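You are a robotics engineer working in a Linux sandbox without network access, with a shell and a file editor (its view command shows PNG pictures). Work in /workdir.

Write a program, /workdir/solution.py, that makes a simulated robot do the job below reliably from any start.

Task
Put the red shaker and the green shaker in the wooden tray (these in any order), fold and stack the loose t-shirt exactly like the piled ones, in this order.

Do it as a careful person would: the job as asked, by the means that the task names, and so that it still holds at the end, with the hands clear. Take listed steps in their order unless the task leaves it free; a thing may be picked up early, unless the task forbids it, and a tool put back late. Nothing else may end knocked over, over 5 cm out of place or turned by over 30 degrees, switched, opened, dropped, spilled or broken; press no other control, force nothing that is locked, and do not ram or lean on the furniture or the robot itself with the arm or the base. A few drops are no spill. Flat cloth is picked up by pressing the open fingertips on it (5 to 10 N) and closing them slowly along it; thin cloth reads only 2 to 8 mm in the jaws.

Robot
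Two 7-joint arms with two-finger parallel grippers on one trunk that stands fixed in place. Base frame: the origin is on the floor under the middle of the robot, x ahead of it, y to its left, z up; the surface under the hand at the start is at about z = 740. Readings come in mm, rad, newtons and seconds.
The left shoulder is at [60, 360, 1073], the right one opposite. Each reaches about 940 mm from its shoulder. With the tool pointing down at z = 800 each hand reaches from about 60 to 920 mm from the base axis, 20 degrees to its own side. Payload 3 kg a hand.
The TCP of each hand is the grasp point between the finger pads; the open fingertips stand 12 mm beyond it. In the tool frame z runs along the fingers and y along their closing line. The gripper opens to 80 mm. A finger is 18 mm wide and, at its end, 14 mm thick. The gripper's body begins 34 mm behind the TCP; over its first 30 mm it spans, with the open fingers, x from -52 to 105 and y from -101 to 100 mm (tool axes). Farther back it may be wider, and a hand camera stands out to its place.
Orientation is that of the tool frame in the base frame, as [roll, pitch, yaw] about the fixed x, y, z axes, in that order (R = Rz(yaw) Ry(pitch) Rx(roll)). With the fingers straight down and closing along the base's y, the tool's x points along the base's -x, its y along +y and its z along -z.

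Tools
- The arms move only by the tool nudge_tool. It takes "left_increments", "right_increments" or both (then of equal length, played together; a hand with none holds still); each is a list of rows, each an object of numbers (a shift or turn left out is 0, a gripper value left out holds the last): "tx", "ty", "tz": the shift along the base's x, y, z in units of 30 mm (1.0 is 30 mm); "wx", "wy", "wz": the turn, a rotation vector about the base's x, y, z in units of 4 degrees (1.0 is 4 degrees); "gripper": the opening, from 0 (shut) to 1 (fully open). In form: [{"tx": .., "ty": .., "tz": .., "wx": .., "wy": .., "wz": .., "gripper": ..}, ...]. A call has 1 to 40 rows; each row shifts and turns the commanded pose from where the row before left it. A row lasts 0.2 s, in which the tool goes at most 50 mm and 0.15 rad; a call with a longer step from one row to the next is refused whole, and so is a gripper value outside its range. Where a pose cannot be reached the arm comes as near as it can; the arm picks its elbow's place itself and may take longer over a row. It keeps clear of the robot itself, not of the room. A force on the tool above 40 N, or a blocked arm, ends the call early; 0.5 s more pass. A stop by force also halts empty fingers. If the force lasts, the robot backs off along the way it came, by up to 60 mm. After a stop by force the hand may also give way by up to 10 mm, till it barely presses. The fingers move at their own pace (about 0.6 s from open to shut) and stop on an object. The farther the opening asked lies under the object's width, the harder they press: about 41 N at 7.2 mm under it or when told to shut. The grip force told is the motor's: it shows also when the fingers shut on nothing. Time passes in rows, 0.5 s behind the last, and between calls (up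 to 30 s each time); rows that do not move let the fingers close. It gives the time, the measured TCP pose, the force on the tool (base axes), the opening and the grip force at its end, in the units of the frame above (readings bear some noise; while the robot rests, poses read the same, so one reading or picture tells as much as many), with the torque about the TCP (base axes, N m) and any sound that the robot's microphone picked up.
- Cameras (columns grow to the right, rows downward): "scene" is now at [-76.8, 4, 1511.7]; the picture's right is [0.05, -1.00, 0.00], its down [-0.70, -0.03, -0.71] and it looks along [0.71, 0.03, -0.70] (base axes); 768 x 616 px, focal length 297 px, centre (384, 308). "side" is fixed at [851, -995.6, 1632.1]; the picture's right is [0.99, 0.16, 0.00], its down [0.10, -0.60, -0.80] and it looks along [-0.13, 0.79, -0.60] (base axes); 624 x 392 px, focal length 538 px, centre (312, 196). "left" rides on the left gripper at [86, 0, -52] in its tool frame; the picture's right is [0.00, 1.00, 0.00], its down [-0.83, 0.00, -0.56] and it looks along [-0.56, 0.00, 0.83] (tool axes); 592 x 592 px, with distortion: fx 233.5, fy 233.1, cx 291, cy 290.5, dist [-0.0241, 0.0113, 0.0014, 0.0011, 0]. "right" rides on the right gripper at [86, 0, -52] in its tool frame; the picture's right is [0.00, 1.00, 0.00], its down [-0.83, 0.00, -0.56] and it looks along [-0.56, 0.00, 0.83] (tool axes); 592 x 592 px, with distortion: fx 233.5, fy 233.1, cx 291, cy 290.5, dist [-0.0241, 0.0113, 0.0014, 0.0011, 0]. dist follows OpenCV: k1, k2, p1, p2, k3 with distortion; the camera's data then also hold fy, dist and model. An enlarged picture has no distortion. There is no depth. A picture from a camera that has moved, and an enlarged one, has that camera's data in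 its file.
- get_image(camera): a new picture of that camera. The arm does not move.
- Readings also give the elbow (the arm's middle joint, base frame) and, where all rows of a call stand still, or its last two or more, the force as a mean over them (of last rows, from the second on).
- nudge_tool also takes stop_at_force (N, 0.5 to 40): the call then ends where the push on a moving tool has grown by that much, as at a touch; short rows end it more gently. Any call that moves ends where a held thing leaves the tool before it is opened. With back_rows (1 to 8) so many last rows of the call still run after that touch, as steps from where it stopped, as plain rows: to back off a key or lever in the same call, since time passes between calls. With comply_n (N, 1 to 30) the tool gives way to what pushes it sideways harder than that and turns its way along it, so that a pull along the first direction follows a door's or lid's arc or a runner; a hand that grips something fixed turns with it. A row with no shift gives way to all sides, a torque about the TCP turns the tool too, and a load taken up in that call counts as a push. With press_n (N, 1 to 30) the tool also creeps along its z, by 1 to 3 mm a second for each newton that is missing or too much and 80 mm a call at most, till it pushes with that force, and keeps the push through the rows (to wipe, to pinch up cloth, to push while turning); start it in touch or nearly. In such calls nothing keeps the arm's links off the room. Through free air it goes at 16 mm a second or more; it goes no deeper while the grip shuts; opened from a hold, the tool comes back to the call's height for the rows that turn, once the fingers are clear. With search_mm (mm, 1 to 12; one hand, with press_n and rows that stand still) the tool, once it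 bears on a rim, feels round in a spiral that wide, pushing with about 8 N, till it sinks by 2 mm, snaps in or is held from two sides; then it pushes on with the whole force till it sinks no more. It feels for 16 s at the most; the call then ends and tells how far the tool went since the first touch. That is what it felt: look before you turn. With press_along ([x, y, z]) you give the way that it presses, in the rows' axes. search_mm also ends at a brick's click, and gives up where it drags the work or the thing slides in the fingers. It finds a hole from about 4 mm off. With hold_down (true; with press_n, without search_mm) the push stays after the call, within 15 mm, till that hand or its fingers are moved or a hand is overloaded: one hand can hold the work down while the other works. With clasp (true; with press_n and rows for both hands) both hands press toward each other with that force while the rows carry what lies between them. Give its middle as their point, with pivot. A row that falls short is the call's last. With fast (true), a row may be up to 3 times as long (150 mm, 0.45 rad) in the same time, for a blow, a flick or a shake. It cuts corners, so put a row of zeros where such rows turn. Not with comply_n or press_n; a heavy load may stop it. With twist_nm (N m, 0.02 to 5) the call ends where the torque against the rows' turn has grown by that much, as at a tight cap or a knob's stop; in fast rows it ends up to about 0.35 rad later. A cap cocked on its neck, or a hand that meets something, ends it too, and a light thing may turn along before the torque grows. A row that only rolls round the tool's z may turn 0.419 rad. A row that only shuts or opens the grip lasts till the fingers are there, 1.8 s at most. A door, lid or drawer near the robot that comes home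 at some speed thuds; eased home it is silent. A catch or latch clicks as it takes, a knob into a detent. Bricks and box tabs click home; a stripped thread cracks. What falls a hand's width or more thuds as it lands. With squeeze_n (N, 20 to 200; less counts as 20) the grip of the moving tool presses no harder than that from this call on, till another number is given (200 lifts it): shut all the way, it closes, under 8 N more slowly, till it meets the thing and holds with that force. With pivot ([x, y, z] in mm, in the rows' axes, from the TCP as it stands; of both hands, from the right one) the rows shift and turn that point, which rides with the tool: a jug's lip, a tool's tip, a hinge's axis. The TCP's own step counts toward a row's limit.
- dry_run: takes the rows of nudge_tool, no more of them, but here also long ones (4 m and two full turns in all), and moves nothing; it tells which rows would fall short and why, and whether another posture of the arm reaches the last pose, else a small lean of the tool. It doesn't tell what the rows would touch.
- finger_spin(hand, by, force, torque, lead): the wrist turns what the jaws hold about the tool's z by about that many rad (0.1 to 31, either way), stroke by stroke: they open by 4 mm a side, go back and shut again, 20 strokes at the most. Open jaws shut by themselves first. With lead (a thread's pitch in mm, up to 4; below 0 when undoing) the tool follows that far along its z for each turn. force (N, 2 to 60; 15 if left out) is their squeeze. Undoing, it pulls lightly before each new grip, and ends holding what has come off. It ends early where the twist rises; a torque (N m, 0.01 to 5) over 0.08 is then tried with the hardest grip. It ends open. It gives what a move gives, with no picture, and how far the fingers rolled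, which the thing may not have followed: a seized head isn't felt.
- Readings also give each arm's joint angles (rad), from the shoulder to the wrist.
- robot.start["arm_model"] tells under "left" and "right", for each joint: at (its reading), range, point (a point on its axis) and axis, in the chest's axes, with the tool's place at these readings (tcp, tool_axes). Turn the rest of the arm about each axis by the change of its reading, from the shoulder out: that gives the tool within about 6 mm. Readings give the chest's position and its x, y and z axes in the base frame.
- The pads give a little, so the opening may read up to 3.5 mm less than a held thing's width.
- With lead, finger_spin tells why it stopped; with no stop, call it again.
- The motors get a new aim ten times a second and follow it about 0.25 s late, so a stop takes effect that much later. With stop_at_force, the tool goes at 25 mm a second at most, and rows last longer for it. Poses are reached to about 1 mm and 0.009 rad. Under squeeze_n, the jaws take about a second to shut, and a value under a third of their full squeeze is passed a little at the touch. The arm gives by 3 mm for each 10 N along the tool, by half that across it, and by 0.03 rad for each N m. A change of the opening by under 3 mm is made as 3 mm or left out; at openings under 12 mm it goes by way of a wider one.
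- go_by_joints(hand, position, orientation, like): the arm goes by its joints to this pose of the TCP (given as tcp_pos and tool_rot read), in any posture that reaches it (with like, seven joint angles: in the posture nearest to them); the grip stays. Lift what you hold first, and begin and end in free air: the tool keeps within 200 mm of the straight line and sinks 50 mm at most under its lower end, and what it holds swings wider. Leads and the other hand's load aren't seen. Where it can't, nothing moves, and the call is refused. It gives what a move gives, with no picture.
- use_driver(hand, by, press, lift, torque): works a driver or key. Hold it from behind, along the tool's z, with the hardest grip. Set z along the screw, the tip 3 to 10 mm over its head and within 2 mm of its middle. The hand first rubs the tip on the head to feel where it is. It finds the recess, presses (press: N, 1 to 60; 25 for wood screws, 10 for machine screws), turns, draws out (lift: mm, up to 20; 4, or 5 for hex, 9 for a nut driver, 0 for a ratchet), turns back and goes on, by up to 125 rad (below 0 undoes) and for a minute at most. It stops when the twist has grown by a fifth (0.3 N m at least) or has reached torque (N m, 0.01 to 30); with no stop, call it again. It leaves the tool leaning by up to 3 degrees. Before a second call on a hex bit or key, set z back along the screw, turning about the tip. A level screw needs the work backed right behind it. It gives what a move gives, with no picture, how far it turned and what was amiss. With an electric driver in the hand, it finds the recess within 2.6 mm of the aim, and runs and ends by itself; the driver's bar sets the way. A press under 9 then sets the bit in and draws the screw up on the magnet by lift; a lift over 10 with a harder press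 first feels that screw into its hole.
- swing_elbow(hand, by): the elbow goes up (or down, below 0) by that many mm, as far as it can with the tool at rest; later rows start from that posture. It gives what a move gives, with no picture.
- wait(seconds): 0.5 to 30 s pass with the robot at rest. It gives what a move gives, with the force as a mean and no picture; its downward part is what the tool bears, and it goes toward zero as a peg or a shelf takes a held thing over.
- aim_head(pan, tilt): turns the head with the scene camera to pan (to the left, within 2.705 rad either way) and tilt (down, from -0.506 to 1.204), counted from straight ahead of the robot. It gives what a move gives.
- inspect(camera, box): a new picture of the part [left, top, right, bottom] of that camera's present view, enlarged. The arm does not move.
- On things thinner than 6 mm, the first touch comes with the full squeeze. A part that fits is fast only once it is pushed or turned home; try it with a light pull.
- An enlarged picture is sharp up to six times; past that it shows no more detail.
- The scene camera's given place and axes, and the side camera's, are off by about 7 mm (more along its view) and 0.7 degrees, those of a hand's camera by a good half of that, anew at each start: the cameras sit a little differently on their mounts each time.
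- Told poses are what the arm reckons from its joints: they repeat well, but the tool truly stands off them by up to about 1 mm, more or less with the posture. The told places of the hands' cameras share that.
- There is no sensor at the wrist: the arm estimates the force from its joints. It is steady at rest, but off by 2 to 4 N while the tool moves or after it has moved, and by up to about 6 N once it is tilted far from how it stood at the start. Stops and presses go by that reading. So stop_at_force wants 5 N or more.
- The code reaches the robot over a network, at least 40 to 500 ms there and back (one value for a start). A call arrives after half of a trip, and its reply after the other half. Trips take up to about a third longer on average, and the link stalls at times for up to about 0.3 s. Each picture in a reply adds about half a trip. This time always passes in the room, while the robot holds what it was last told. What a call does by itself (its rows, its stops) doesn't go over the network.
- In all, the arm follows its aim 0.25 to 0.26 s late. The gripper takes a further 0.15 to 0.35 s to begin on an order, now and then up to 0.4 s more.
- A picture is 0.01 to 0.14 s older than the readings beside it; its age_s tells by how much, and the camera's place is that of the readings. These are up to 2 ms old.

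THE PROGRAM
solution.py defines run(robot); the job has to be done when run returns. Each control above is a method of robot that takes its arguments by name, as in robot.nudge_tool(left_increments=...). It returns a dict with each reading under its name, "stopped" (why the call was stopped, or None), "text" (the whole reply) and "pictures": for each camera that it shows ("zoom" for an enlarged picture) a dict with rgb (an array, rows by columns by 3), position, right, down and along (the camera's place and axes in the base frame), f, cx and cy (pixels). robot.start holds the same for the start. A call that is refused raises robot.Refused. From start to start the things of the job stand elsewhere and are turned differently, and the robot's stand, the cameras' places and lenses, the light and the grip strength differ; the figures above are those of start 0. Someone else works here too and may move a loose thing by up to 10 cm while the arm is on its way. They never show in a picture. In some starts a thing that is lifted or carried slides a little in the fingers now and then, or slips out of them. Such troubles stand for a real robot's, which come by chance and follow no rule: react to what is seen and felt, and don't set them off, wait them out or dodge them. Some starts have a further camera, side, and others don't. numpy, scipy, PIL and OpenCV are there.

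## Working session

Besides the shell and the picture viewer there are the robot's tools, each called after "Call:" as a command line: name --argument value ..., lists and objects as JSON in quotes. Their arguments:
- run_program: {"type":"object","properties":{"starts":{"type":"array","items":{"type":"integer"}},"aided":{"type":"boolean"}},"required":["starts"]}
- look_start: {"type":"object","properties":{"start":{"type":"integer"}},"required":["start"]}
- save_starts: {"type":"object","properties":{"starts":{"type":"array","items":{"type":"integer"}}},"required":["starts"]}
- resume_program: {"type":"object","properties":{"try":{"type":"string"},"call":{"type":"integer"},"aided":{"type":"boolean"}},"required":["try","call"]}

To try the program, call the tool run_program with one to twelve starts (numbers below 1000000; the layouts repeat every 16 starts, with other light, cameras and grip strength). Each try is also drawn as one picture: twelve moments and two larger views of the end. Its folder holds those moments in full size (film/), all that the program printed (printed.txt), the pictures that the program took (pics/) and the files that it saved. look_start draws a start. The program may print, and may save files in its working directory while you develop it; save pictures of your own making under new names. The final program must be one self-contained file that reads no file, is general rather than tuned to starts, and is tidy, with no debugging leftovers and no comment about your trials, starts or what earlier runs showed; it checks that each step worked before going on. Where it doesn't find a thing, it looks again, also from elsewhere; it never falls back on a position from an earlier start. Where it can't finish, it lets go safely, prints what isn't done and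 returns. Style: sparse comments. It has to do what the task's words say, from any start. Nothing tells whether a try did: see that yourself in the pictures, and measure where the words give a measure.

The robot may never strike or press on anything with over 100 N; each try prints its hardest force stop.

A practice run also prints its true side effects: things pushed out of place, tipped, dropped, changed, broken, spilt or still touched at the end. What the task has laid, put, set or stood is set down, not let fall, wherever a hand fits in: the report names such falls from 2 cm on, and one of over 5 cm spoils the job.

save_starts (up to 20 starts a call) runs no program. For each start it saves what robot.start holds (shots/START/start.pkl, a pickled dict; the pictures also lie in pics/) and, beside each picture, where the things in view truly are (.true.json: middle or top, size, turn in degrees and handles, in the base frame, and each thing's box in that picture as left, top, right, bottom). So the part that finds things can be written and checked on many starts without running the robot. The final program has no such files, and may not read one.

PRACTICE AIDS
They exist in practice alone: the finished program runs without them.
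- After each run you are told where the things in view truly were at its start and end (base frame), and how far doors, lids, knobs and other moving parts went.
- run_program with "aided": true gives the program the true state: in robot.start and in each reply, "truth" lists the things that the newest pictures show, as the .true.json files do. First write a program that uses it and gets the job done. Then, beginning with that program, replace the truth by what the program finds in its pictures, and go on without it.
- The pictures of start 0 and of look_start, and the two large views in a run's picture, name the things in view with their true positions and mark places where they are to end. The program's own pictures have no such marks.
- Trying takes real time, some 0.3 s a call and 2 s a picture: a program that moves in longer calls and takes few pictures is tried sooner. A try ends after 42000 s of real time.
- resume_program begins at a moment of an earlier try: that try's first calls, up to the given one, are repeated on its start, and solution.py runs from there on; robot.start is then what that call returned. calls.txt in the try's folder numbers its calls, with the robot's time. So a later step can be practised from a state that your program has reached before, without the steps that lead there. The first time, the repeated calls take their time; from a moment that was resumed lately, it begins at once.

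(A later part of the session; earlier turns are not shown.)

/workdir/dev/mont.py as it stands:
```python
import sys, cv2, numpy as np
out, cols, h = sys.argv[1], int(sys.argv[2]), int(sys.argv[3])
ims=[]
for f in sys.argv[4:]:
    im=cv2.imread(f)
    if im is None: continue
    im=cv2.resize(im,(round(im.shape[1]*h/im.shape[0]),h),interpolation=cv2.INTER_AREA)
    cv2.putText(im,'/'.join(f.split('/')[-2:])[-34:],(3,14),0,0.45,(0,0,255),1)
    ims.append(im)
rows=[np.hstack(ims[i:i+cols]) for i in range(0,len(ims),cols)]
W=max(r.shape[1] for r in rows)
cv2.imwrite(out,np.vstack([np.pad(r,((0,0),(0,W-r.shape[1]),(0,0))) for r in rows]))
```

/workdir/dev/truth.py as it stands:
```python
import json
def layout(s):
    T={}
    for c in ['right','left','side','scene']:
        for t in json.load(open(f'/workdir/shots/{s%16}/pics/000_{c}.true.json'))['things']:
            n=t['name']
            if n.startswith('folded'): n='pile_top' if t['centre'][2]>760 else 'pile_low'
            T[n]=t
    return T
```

```bash
cd /workdir && cat src/c_bench.py; head -22 runs/019_start52/log.txt | cut -c1-220 | grep -v " p[0-9]"
```

```text
# ---------------------------------------------------------------- the work place

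TABLE_THICKNESS, SILL_ROOM = 25.0, 65.0


class Bench:
    """The table and what is on it, as the robot has seen and felt it."""

    def __init__(self, robot):
        self.arms = Arms(robot)
        CLOCK[0] = self.arms  # DEV
        self.table = 740.0
        self.touch = {}
        self.pile_seen = self.middle = self.front = self.back = self.clear = None

    def parked(self, hand):
        return pose((330.0, 600.0 * SIDE[hand]), self.table + 380)

    def park(self):
        arms = self.arms
        if any(np.abs(arms.aim[h] - self.parked(h)).max() > 0.01 for h in HANDS):
            low = [h for h in HANDS if arms.aim[h][2] < self.table + 170]
            rise = [{h: shifted(arms.aim[h], z=self.table + 170 - arms.aim[h][2]) for h in low}] if low else []
            arms.play(*rise, {h: self.parked(h) for h in HANDS})
        for hand in HANDS:
            elbow_aside = -0.9 < arms.state[hand + '_joint angles'][2] < -0.05
            if not (elbow_aside and arms.arrived(hand, self.parked(hand), 25)):
                arms.travel(hand, self.parked(hand), splay=0.35)

    def overview(self, left=520):
        """An enlarged head-camera picture of the working part of the table."""
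        corners = [[*(self.middle + [dx, dy]), self.table] for dx in (-230, 400) for dy in (-400, left)]
        return self.arms.picture('scene', self.head_view.box_round(corners))

    def garments(self, picture):
        """The pile, which shows a print and is compact, and the loose shirt."""
        cloth = [b for b in picture.blobs(picture.colour('yellow'), self.table + 35, 100)
                 if 18000 < b.area < 250000 and b.share_around(picture.colour('grey')) > 0.4]
        printed = [b for b in cloth if b.solidity > 0.75 and b.share_inside(picture.colour('print')) > 0.03]
        pile = max(printed, key=lambda b: b.solidity, default=None)
        loose = max((b for b in cloth if b is not pile), key=lambda b: b.area, default=None)
        return pile, loose

    def survey(self):
        """Turns the head to the work, calibrates the cameras, maps the free table and feels its height."""
        arms = self.arms
        self.park()
        for pan in (None, 0.0, 0.5, -0.5):
            if pan is not None:
                arms.note(arms.robot.aim_head(pan=pan, tilt=0.8))
            pile, loose = self.garments(arms.picture('scene', [150, 150, 618, 470]))
            if pile and loose:
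                break
        else:
            raise Trouble('the pile and the loose t-shirt were not found')
        self.pile_seen, self.middle = pile.centre, (pile.centre + loose.centre) / 2
        arms.note(arms.robot.aim_head(pan=angle_of(self.middle + 100), tilt=0.8))
        self.head_view = arms.picture('scene')
        views = [('scene', self.overview())]
        for dx, dy, z, yaw, lean_x, lean_y in ((-90, 250, 250, 0, 0, 0), (-110, 230, 270, -0.7, -0.35, 0),
                                               (-30, 240, 210, -1.4, 0, 0.35), (30, 260, 260, -2.8, 0.3, 0)):
            arms.play({h: pose(self.middle + [dx, dy * SIDE[h]], self.table + z, yaw * SIDE[h],
                               (lean_x, lean_y * SIDE[h])) for h in HANDS}, {'rows': 1})
            views += [(h, arms.picture(h)) for h in HANDS]
        arms.mounts = calibrate(views, Grid(self.middle - [320, 620], self.middle + [480, 780], 2.0), self.table)
        picture = views[0][1].corrected(arms.mounts['scene'])
        self.find_edges(picture)
        self.map_table(picture)
        for hand in HANDS:
            if not any(self.feel_table(hand, self.middle + [-60, aside * SIDE[hand]]) for aside in (100, 300, -100)):
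                raise Trouble('the table top was not felt')
        log(self.touch)  # DEV

    def find_edges(self, picture):
        """The table's near edge, and how far the hands may go towards the wall and its sill."""
        grid = Grid(self.middle - [330, 100], self.middle + [620, 350], 2.0)
        x = grid.xy[:, 0, 0]
        floor = grid.sample(picture, picture.colour('brown'), self.table).mean(1) > 0.5
        foot = x[floor & (x < self.middle[0])].max(initial=x[0])
        self.front = foot + (foot - picture.origin[0]) * TABLE_THICKNESS / (picture.origin[2] - self.table)
        light = cv2.GaussianBlur(grid.sample(picture, picture.light, self.table), (0, 0), 1.5)
        step = np.median(np.gradient(light, axis=0), 1)
        step = np.abs(step - ndimage.median_filter(step, 21)) * (x > self.front + 480) * (x < self.front + 680)
        self.back = x[np.argmax(step > 0.6 * step.max())] - SILL_ROOM
        log('front', self.front, 'back', self.back)  # DEV

    def map_table(self, picture):
        """How far each place of the table lies from things and edges."""
        grid = self.grid = Grid(self.middle - [330, 520], self.middle + [520, 800], 3.0)
        grey = grid.sample(picture, picture.colour('grey'), self.table) > 0.5
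        light = cv2.GaussianBlur(grid.sample(picture, picture.light, self.table), (0, 0), 1.2)
        smooth = np.hypot(*np.gradient(light)) < 0.045
        labels, _ = ndimage.label(ndimage.binary_opening(grey & smooth, iterations=4))
        near = np.linalg.norm(grid.xy - self.middle, axis=-1) < 200
        bare = labels == np.bincount(labels[near & (labels > 0)]).argmax()
        specks, _ = ndimage.label(~bare)
        bare |= np.bincount(specks.ravel())[specks] < 80
        self.bare = bare
        self.clear = ndimage.distance_transform_edt(bare) * grid.cell
        cv2.imwrite('bare.png', bare[::-1, ::-1].astype(np.uint8) * 255)  # DEV

    def free_spot(self, hands, wanted):
        """A bare place near the wanted one that these hands reach."""
        xy = self.grid.xy
        beyond = np.max([np.linalg.norm(xy - self.arms.shoulder[h][:2], axis=-1) for h in hands], 0) - 750
        score = np.minimum(self.clear, 95) - 0.1 * np.linalg.norm(xy - wanted, axis=-1) - 2 * np.maximum(beyond, 0)
        return xy[np.unravel_index(score.argmax(), score.shape)]

    def feel_table(self, hand, near):
        """Finds the told height at which this hand's fingertips just touch the table."""
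        arms = self.arms
        xy = self.free_spot([hand], near)
        level = self.table + FINGERTIP
        arms.play({hand: pose(xy, level + 150), OTHER[hand]: self.parked(OTHER[hand]), 'grip': {hand: 30}},
                  {hand: pose(xy, level + 14)}, {'rows': 1})
        touched = arms.play({hand: pose(xy, level - 20), 'speed': 12}, stop_at_force=8)
        self.touch[hand] = arms.aim[hand][2]
        arms.play({hand: pose(xy, level + 150)})
        return touched and abs(self.touch[hand] - level) < 6

    def leant(self, hand, p, most=0.4, slack=10.0):
        """The pose, leant away from the shoulder as far as the reach asks for."""
        outward = heading(self.arms.bearing(hand, p))
        for lean in np.arange(0, most + 0.01, 0.025):
            q = np.append(p[:4], p[4:] + lean * outward)
            if self.arms.slack(hand, q) >= slack:
                break
        return q


class ShakerStep:
    def __init__(self, bench):
        self.bench, self.arms = bench, bench.arms
        self.tray = None

    def look(self):
        """Where the shakers are, from the head or else from above with either hand."""
        bench, arms = self.bench, self.arms
        bench.park()
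        eggs, tray = {}, None
        for camera, spot in (('scene', None), ('right', (60, -120)), ('left', (60, 200)), ('right', (120, -260))):
            if spot is None:
                picture = bench.overview()
                bench.map_table(picture)
            else:
                above = bench.leant(camera, pose(bench.middle + spot, bench.table + 300))
                arms.play({camera: above, OTHER[camera]: bench.parked(OTHER[camera]), 'grip': {camera: FULL_OPENING}})
                picture = arms.picture(camera)
            tray = tray or find_tray(picture, bench.table)
            for colour in ('red', 'green'):
                blob = find_egg(picture, colour, bench.table)
                if blob is not None and colour not in eggs:
                    eggs[colour] = blob.centre
            if tray and len(eggs) == 2:
                break
        self.tray = tray or self.tray
        if self.tray is None:
            raise Trouble('the tray was not found')
        return eggs

    def run(self):
        """Gives the shakers that are not in the tray at the end."""
        for attempt in range(11):
            eggs = self.look()
            inside = [c for c, xy in eggs.items() if self.tray.room(xy) > -8]
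            outside = sorted(set(eggs) - set(inside), key=lambda c: np.linalg.norm(eggs[c] - self.tray.centre))
            log('eggs', eggs, 'tray', self.tray.centre, self.tray.angle, 'inside', inside)  # DEV
            if not outside or attempt == 10:
                return [c for c in ('red', 'green') if c not in inside]
            self.move(outside[0], eggs[outside[0]], inside[0] if inside else None, eggs)

    def move(self, colour, xy, inside, eggs):
        bench, arms = self.bench, self.arms
        filler = min(HANDS, key=lambda h: np.linalg.norm(self.tray.centre - arms.shoulder[h][:2]))
        grasp = pose(xy, bench.table + EGG_RADIUS)
        direct = arms.slack(filler, grasp) > -25 or arms.slack(filler, grasp) > arms.slack(OTHER[filler], grasp)
        hand = filler if direct else OTHER[filler]
        other = eggs[inside] if inside else None
        releases = egg_releases(bench, filler, self.tray, other)
        if not releases:
            raise Trouble('the tray is out of reach')
        if not self.pick(hand, colour, xy, releases[0][3] if direct else 0.0):
            return
        if direct:
            for release in self.aim_at_tray(hand, releases[0], inside, other)[:4]:
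                if not self.holding(hand) or self.set_down(hand, release):
                    return
        self.put_down((xy + self.tray.centre) / 2)

    def holding(self, hand):
        return self.arms.shut[hand] and 30 < self.arms.opening(hand) < 58

    def put_down(self, near=None):
        """Sets what a hand still holds on a bare place that both hands reach."""
        bench = self.bench
        for hand in HANDS:
            for xy in (bench.middle if near is None else near, bench.middle - [100, 0], bench.middle + [-100, 200]):
                if self.holding(hand):
                    spot = bench.free_spot(HANDS, xy)
                    self.set_down(hand, pose(spot, bench.table + EGG_RADIUS + EGG_GRIP_ABOVE + 1,
                                             self.arms.yaw_near(hand, spot, 0.0, 0.0)))

    def pick(self, hand, colour, xy, yaw):
        bench, arms = self.bench, self.arms
        above = bench.leant(hand, pose(xy, bench.table + 150))
        arms.play({hand: above, OTHER[hand]: bench.parked(OTHER[hand]), 'grip': {hand: FULL_OPENING}})
        grasp = None
        for _ in range(5):
            blob = find_egg(arms.picture(hand), colour, bench.table, xy)
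            if blob is None:
                return False
            seen, axis = fit_egg(blob)
            settled = grasp is not None and np.linalg.norm(seen - xy) < 8 and abs(wrap(axis - yaw, math.pi)) < 0.3
            xy, yaw = seen, arms.yaw_near(hand, seen, axis, yaw)
            grasp = bench.leant(hand, pose(xy, bench.table + EGG_RADIUS + EGG_GRIP_ABOVE, yaw))
            if xy[0] + rotation(grasp).apply(HAND_HULL)[:, 0].max() > bench.back:
                yaw = grasp[3] = arms.yaw_near(hand, seen, axis, 0.0)
            grasp[:3] = np.append(xy, blob.z) - EGG_GRIP_ABOVE * rotation(grasp).apply([0, 0, 1])
            grasp[2] = max(grasp[2], bench.table + 15 + 46 * abs(rotation(grasp).apply([0, 1, 0])[2]))
            log('egg', colour, xy, axis, grasp)  # DEV
            if settled:
                break
            arms.play({hand: shifted(grasp, z=95)})
        arms.play({hand: shifted(grasp, z=45), 'grip': {hand: 64}}, {hand: grasp, 'speed': 70})
        if not arms.arrived(hand, grasp, 8):
            return False
        arms.play({'grip': {hand: 0}}, {'rows': 2}, squeeze_n=25)
        log('gripped', arms.opening(hand), arms.state[hand + '_finger_force'])  # DEV
        if not self.holding(hand):
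            arms.play({'grip': {hand: 64}})
            return False
        arms.play({hand: shifted(grasp, z=30), 'speed': 80}, {hand: shifted(grasp, z=85), 'speed': 150})
        return self.holding(hand)

    def aim_at_tray(self, hand, release, inside, other):
        """Carries the shaker to the tray and looks again where there is room in it."""
        bench, arms = self.bench, self.arms
        outward = arms.bearing(hand, release)
        camera_up = abs(release[3] - outward) > 1.8
        # The held shaker hides what lies on the side away from the camera.
        for short, height in ((135, 135), (250, 165)) if camera_up else ((30, 170), (-30, 220)):
            view = pose(self.tray.centre - short * heading(outward), bench.table + height,
                        outward - camera_up * SIDE[hand] * 3.0, (0.5 if camera_up else 0.35) * heading(outward))
            arms.play({hand: bench.leant(hand, view), 'speed': 200})
            if not self.holding(hand):
                return []
            picture = arms.picture(hand)
            tray = find_tray(picture, bench.table, self.tray.centre)
            if tray is not None and np.abs(tray.half - self.tray.half).max() < 5:
                self.tray = tray
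                break
            log('tray not seen well from the hand', tray and tray.half, self.tray.half)  # DEV
        blob = inside and find_egg(picture, inside, bench.table + TRAY_WALL, self.tray.centre)
        log('tray', self.tray.centre, self.tray.angle, self.tray.half, 'other', blob.centre if blob else other)  # DEV
        return egg_releases(bench, hand, self.tray, blob.centre if blob else other)

    def set_down(self, hand, release):
        """Opens the fingers only where the shaker is down; gives whether it let go."""
        arms = self.arms
        over = shifted(release, z=self.bench.table + 95 - release[2])
        way = [{hand: over, 'speed': 200}, {hand: shifted(release, z=42), 'speed': 80}]
        if not arms.feasible(*way, {hand: release}):
            return False
        if not arms.play(*way) and self.holding(hand):
            arms.play({hand: release}, stop_at_force=7)
        log('release', release, 'at', arms.aim[hand] - release, arms.force(hand), arms.opening(hand))  # DEV
        down = arms.arrived(hand, release, 9)
        if down:
            arms.play({'grip': {hand: arms.opening(hand) + 9}}, {'rows': 2}, squeeze_n=200)
        arms.play({hand: shifted(arms.aim[hand], z=45), 'speed': 70}, {hand: over})
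        return down

[21.8|48] calib 720 meet 494 flat 204 [-0.49  0.05  1.66  0.44 -0.96 -0.02  0.74  1.15 -1.43  0.2  -0.89  1.38  0.98  0.19 -0.3   0.6  -0.61  0.5 ]
[21.8|48] front 348.6074480308247 back 875.8693239711624
[33.5|63] left told [453.87  34.49 732.     0.     0.     0.  ] off [ 0.63 -0.09 20.3   0.   -0.    0.  ] stopped in row 9 (left hand): the force on the tool changed by as much as was asked; the commanded pose now li []
[41.5|74] right told [ 498.87 -367.51  732.      0.      0.      0.  ] off [ 1.53 -0.59 20.6  -0.   -0.01 -0.  ] stopped in row 8 (right hand): the force on the tool passed its limit at 40 N (the readings are from after 
[43.1|76] {'left': np.float64(752.3), 'right': np.float64(752.6)}
[47.7|83] travel right [ 330. -600. 1120.    0.    0.    0.] [-0.35 -0.66 -0.32  2.53 -0.21  1.25 -0.53]  [ 0.2  -0.2   0.5  -0.    0.   -0.01]
[47.7|85] eggs {'red': array([ 438.75, -249.72]), 'green': array([ 634.16, -349.1 ])} tray [ 825.27 -458.79] 1.4268320780542418 inside []
[51.1|91] egg green [ 635.08 -348.11] 1.3347846164553976 [ 635.08 -348.11  765.      1.33    0.      0.  ]
```

```bash
cd /workdir && grep -l "" runs/01[5-9]_start*/log.txt | wc -l; grep -H "passed its limit" runs/01[0-9]_start*/log.txt | cut -c1-170 | head -20; grep -h "'left': np.float64(75" runs/01[5-9]_start*/log.txt | sed 's/np.float64//g' | cut -c1-80 | head -40 | awk '{printf "%s %s | ", $3, $5}'; echo; cat dev/build.sh; sed -n 1,80p dev/mock.py
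```

```text
27
runs/014_start15/log.txt:[319.4|4472] left told [515.06 147.24 759.4   -1.64  -0.    -0.  ] off [ 1.14 -0.34 -4.6   0.    0.   -0.01] stopped in row 5 (right hand): the f
runs/014_start15/log.txt:[319.4|4472] right told [ 488.15 -269.36  759.6     1.51    0.      0.  ] off [-0.55  0.36 -7.1   0.   -0.    0.  ] stopped in row 5 (right hand)
runs/014_start4/log.txt:[282.0|3312] left told [556.56  83.8  759.2   -1.66  -0.    -0.  ] off [ 0.84 -1.2  -4.3  -0.   -0.    0.  ] stopped in row 5 (right hand): the fo
runs/014_start4/log.txt:[282.0|3312] right told [ 520.17 -335.87  759.5     1.48    0.      0.  ] off [-0.37  0.17 -7.2   0.    0.   -0.  ] stopped in row 5 (right hand):
runs/015_start0/log.txt:[86.5|233] right told [648.31 -70.35 759.3    1.5    0.     0.  ] off [ 1.09 -0.45 -7.1   0.    0.   -0.  ] stopped in row 11 (right hand): the fo
runs/015_start0/log.txt:[86.5|233] TRIAL long  | stopped in row 11 (right hand): the force on the tool passed its limit at 40 N (the readin -0.1 r[649. -71. 752.] o5.5 f0
runs/015_start15/log.txt:[40.5|110] right told [ 620.8  -237.13  759.5     1.5     0.      0.  ] off [ 0.5  -0.27 -7.   -0.    0.   -0.  ] stopped in row 6 (right hand): 
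runs/015_start15/log.txt:[40.5|110] TRIAL base  | stopped in row 6 (right hand): the force on the tool passed its limit at 40 N (the reading 0.0 r[ 621. -237.  752.] o0.0
runs/015_start15/log.txt:[58.9|159] right told [ 621.3 -237.   752.4    1.5    0.    -0. ] off [-0.4  0.4  0.   0.  -0.   0. ] stopped in row 2 (right hand): the force on
runs/015_start15/log.txt:[58.9|159] TRIAL split  | stopped in row 2 (right hand): the force on the tool passed its limit at 40 N (the reading -0.1 r[ 621. -237.  752.] o3
runs/015_start15/log.txt:[112.6|303] right told [ 622.4 -236.8  752.6    1.5    0.    -0. ] off [-1.9 -0.1  0.1  0.  -0.   0. ] stopped in row 2 (right hand): the force o
runs/015_start15/log.txt:[112.6|303] TRIAL split  | stopped in row 2 (right hand): the force on the tool passed its limit at 40 N (the reading 0.2 r[ 620. -237.  753.] o1
runs/015_start15/log.txt:[136.2|364] right told [ 620.8  -237.13  759.5     1.5     0.      0.  ] off [ 1.2   0.23 -7.2  -0.   -0.    0.  ] stopped in row 6 (right hand):
runs/015_start15/log.txt:[136.2|364] TRIAL stroke  | stopped in row 6 (right hand): the force on the tool passed its limit at 40 N (the reading -0.2 r[ 622. -237.  752.] 
runs/015_start4/log.txt:[54.0|143] right told [ 482.71 -366.88  759.2     1.5     0.      0.  ] off [-1.01  0.58 -6.6  -0.   -0.    0.  ] stopped in row 11 (right hand): 
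runs/015_start4/log.txt:[54.0|143] TRIAL long  | stopped in row 11 (right hand): the force on the tool passed its limit at 45 N (the readin 0.4 r[ 482. -366.  753.] o0.2 
runs/015_start4/log.txt:[59.6|157] right told [ 482.71 -366.88  754.2     1.5     0.      0.  ] off [-3.01  0.28 -1.3  -0.   -0.    0.  ] stopped in row 5 (right hand): t
runs/015_start4/log.txt:[59.6|157] TRIAL near  | stopped in row 5 (right hand): the force on the tool passed its limit at 45 N (the reading 0.7 r[ 480. -367.  753.] o4.0 
runs/015_start4/log.txt:[67.2|178] right told [ 482.7 -366.8  752.4    1.5   -0.     0. ] off [-0.6 -0.1  2.5 -0.   0.  -0. ] stopped in row 2 (right hand): the force on 
runs/015_start4/log.txt:[67.2|178] TRIAL split  | stopped in row 2 (right hand): the force on the tool passed its limit at 48 N (the reading 2.7 r[ 482. -367.  755.] o32.
(752.1), (752.9)} | (752.4), (752.2)} | (752.6), (752.4)} | (752.3), (752.6)} | (752.3), (752.5)} | (752.7), (752.5)} | (752.3), (753.0)} | (752.4), (752.5)} | (752.7), (752.5)} | (752.5), (752.4)} | (752.2), (752.5)} | (752.6), (752.6)} | (751.8), (752.2)} | (752.3), (752.4)} | (752.9), (752.2)} | (752.5), (751.8)} | (752.3), (752.6)} | (752.3), (752.6)} | (752.4), (752.7)} | (752.4), (752.7)} | (752.7), (752.8)} | (752.2), (752.5)} | (752.3), (752.6)} | (752.2), (752.3)} | 
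#!/bin/bash
cd /workdir; cat src/a_core.py src/a2_calib.py src/b_shakers.py src/c_bench.py $(ls src/[d-x]_*.py 2>/dev/null) src/z_dev.py "$@" > solution.py; python3 -m py_compile solution.py
import sys,pickle,cv2,numpy as np,math,os,warnings; warnings.simplefilter('ignore')
sys.path.insert(0,'/workdir'); sys.path.insert(0,'/workdir/dev')
import solution as S
from truth import layout
from scipy.spatial.transform import Rotation as R
D='/workdir/tmp/mock'+os.environ.get('M',''); os.makedirs(D,exist_ok=True); os.chdir(D)
OFF=[(0,0),(0,0),(0,100),(-50,-150),(-100,-300),(0,100),(0,100),(0,50),(0,100),(0,0),(0,-100),(0,150),(0,0),(-100,-200),(0,100),(-150,-150)]
class Robot:
    class Refused(Exception): pass
    def __init__(s,k):
        s.start=pickle.load(open('/workdir/shots/%d/start.pkl'%k,'rb')); s.st={a:b for a,b in s.start.items() if a!='pictures'}
        s.T=layout(k); s.off=np.array(OFF[k],float); s.arms=None; s.step=None; s.worst=[]; s.printed=None
        c=np.array(s.T['yellow t-shirt']['centre'][:2]); s.shirt=c+np.array([(86,-103),(0,-115),(-30,-70),(-80,-60),(-106,40),(-50,75),(-30,135),(50,100),(80,50)],float)
        s.lays=0; s.seq=[]; s.edge=k%2; s.stacked=0; t=s.T['pile_top']; s.pile=[np.array(t['centre'][:2]),math.radians(t['yaw']+90)]
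    def dry_run(s,**k): return {'text':'ok'}
    def go_by_joints(s,hand,position,orientation,like):
        assert len(like)==7; s.st[hand+'_tcp_pos']=position; s.st[hand+'_tool_rot']=orientation; s.st['t']+=3; s.st[hand+'_joint angles']=like
        s.arms.state.update(s.st); q=s.arms.measured(hand,0.)
        if s.arms.slack(hand,q)<2: s.worst.append(('travel',hand,q.round(2)))
        return {**s.st,'stopped':None,'text':''}
    def nudge_tool(s,left_increments=None,right_increments=None,**opt):
        n=0; low={}
        for h,rows in (('left',left_increments),('right',right_increments)):
            if rows is None: continue
            n=len(rows); assert 0<n<=40
            p=np.array(s.st[h+'_tcp_pos'],float); r=R.from_euler('xyz',s.st[h+'_tool_rot'])
            for row in rows:
                d=np.array([row.get(k,0) for k in ('tx','ty','tz')])*30; w=np.radians(np.array([row.get(k,0) for k in ('wx','wy','wz')])*4)
                assert np.isfinite(d).all() and np.linalg.norm(d)<=50 and np.linalg.norm(w)<=0.15,(d,w)
                p=p+d; r=R.from_rotvec(w)*r
                if 'gripper' in row:
                    was=s.st[h+'_opening']; s.st[h+'_opening']=row['gripper']*80 or 5.0
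                    if was<10 and row['gripper']>0 and h=='right': s.event='open'
                if opt.get('stop_at_force')==6: p[2]=max(p[2],757)
                s.st[h+'_tcp_pos']=p.tolist(); s.st[h+'_tool_rot']=r.as_euler('xyz').tolist()
                if s.arms:
                    s.arms.state.update(s.st); q=s.arms.measured(h,0.); sl=s.arms.slack(h,q)
                    if np.linalg.norm(q[:2]-s.arms.shoulder[h][:2])<290: low[h+' near']=(0,q.round())
                    if sl<2 and sl<low.get(h,(9,))[0]: low[h]=(round(sl),q.round(2))
                    pushing=sys._getframe(2).f_code.co_name=='push_pile'
                    if pushing and q[2]<775:
                        tip=q[:2]+12*r.apply([0,0,1])[:2]; rel=S.relative(tip,*s.pile); over=90+14-abs(rel[1])
                        if over>0: s.pile[0]=s.pile[0]-np.sign(rel[1])*over*S.leftward(S.heading(s.pile[1]))
                    elif s.step and s.step.cloth.hits(q): low[h+' hits']=(0,q.round(2))
        s.st['t']+=n*0.2+0.7
        if low: S.log('  !!',low); s.worst.append(low)
        return {**s.st,'stopped':None,'text':''}
    def render(s,d):
        p=S.Picture({**d,'rgb':np.zeros(d['shape'],np.uint8)}); im=np.full(d['shape'],(120,80,50),np.uint8)
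        def poly(pts,col,z=None):
            pts=np.asarray(pts,float)
            if z is not None: pts=np.column_stack([pts,np.full(len(pts),z)])
            cv2.fillPoly(im,[p.project(pts).round().astype(np.int32)],col)
        g=np.array([(x,y) for x,y in [(450,y) for y in range(-370,591,40)]+[(1100,y) for y in range(591,-371,-40)]],float)
        poly(g+s.off,(150,150,150),740)
        c,a=s.pile
        top=770+25*s.stacked
        box=S.placed([(x*98,y*90,z) for x in(-1,1) for y in(-1,1) for z in (745,top)],c,a)
        cv2.fillPoly(im,[cv2.convexHull(p.project(box).round().astype(np.int32))],(230,190,70))
        poly(S.placed([(-75,-32),(-75,32),(-43,32),(-43,-32)],c,a),(220,60,50),top+4)
        st=s.step
        if s.stacked: return im
        if st:
            cl=st.cloth; L,Rr=(cl.tip(h) for h in S.HANDS); hold=[cl.holds([h]) for h in S.HANDS]
            if all(hold):
                z=s.arms.aim['left'][2]-12; P=S.placed(S.joined(S.folded_half(90,80),S.HALF_PATTERN),np.array([z-75,L[1]+15]),-math.pi/2); poly([[Rr[0],q[1],q[0]] for q in P],(230,190,70))
                if 1: poly([[Rr[0],L[1]-245+dy,z-dz] for dy,dz in((-16,50),(16,50),(16,114),(-16,114))],(220,60,50))
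                return im
        poly(s.shirt,(230,190,70),743)
        if s.printed is not None: poly(s.printed,(220,60,50),748)
        return im
    def pic(s,camera,box=None):
        if camera=='scene':
            d=dict(s.start['pictures']['scene']); d['shape']=(616,768,3)
            if box:
                k=min(768/(box[2]-box[0]),616/(box[3]-box[1])); d['f']*=k; d['cx']=(d['cx']-box[0])*k; d['cy']=(d['cy']-box[1])*k
        elif camera=='side': d=dict(s.start['pictures']['side']); d['shape']=(392,624,3)
        else:
            d=dict(s.start['pictures'][camera]); r=R.from_euler('xyz',s.st[camera+'_tool_rot']); d['shape']=(592,592,3)
            d.update(position=np.array(s.st[camera+'_tcp_pos'])+r.apply([86,0,-52]),right=r.apply([0,1,0]),down=r.apply([-0.829,0,-0.559]),along=r.apply([-0.559,0,0.829]))
```

```bash
cd /workdir && python dev/mont.py tmp/m.png 4 440 runs/019_start52/p4{5,6}.jpg runs/019_start59/p4{5,6}.jpg runs/019_start34/p4{8,9}.jpg runs/019_start37/p4{5,6}.jpg
```

```text
(no output)
```

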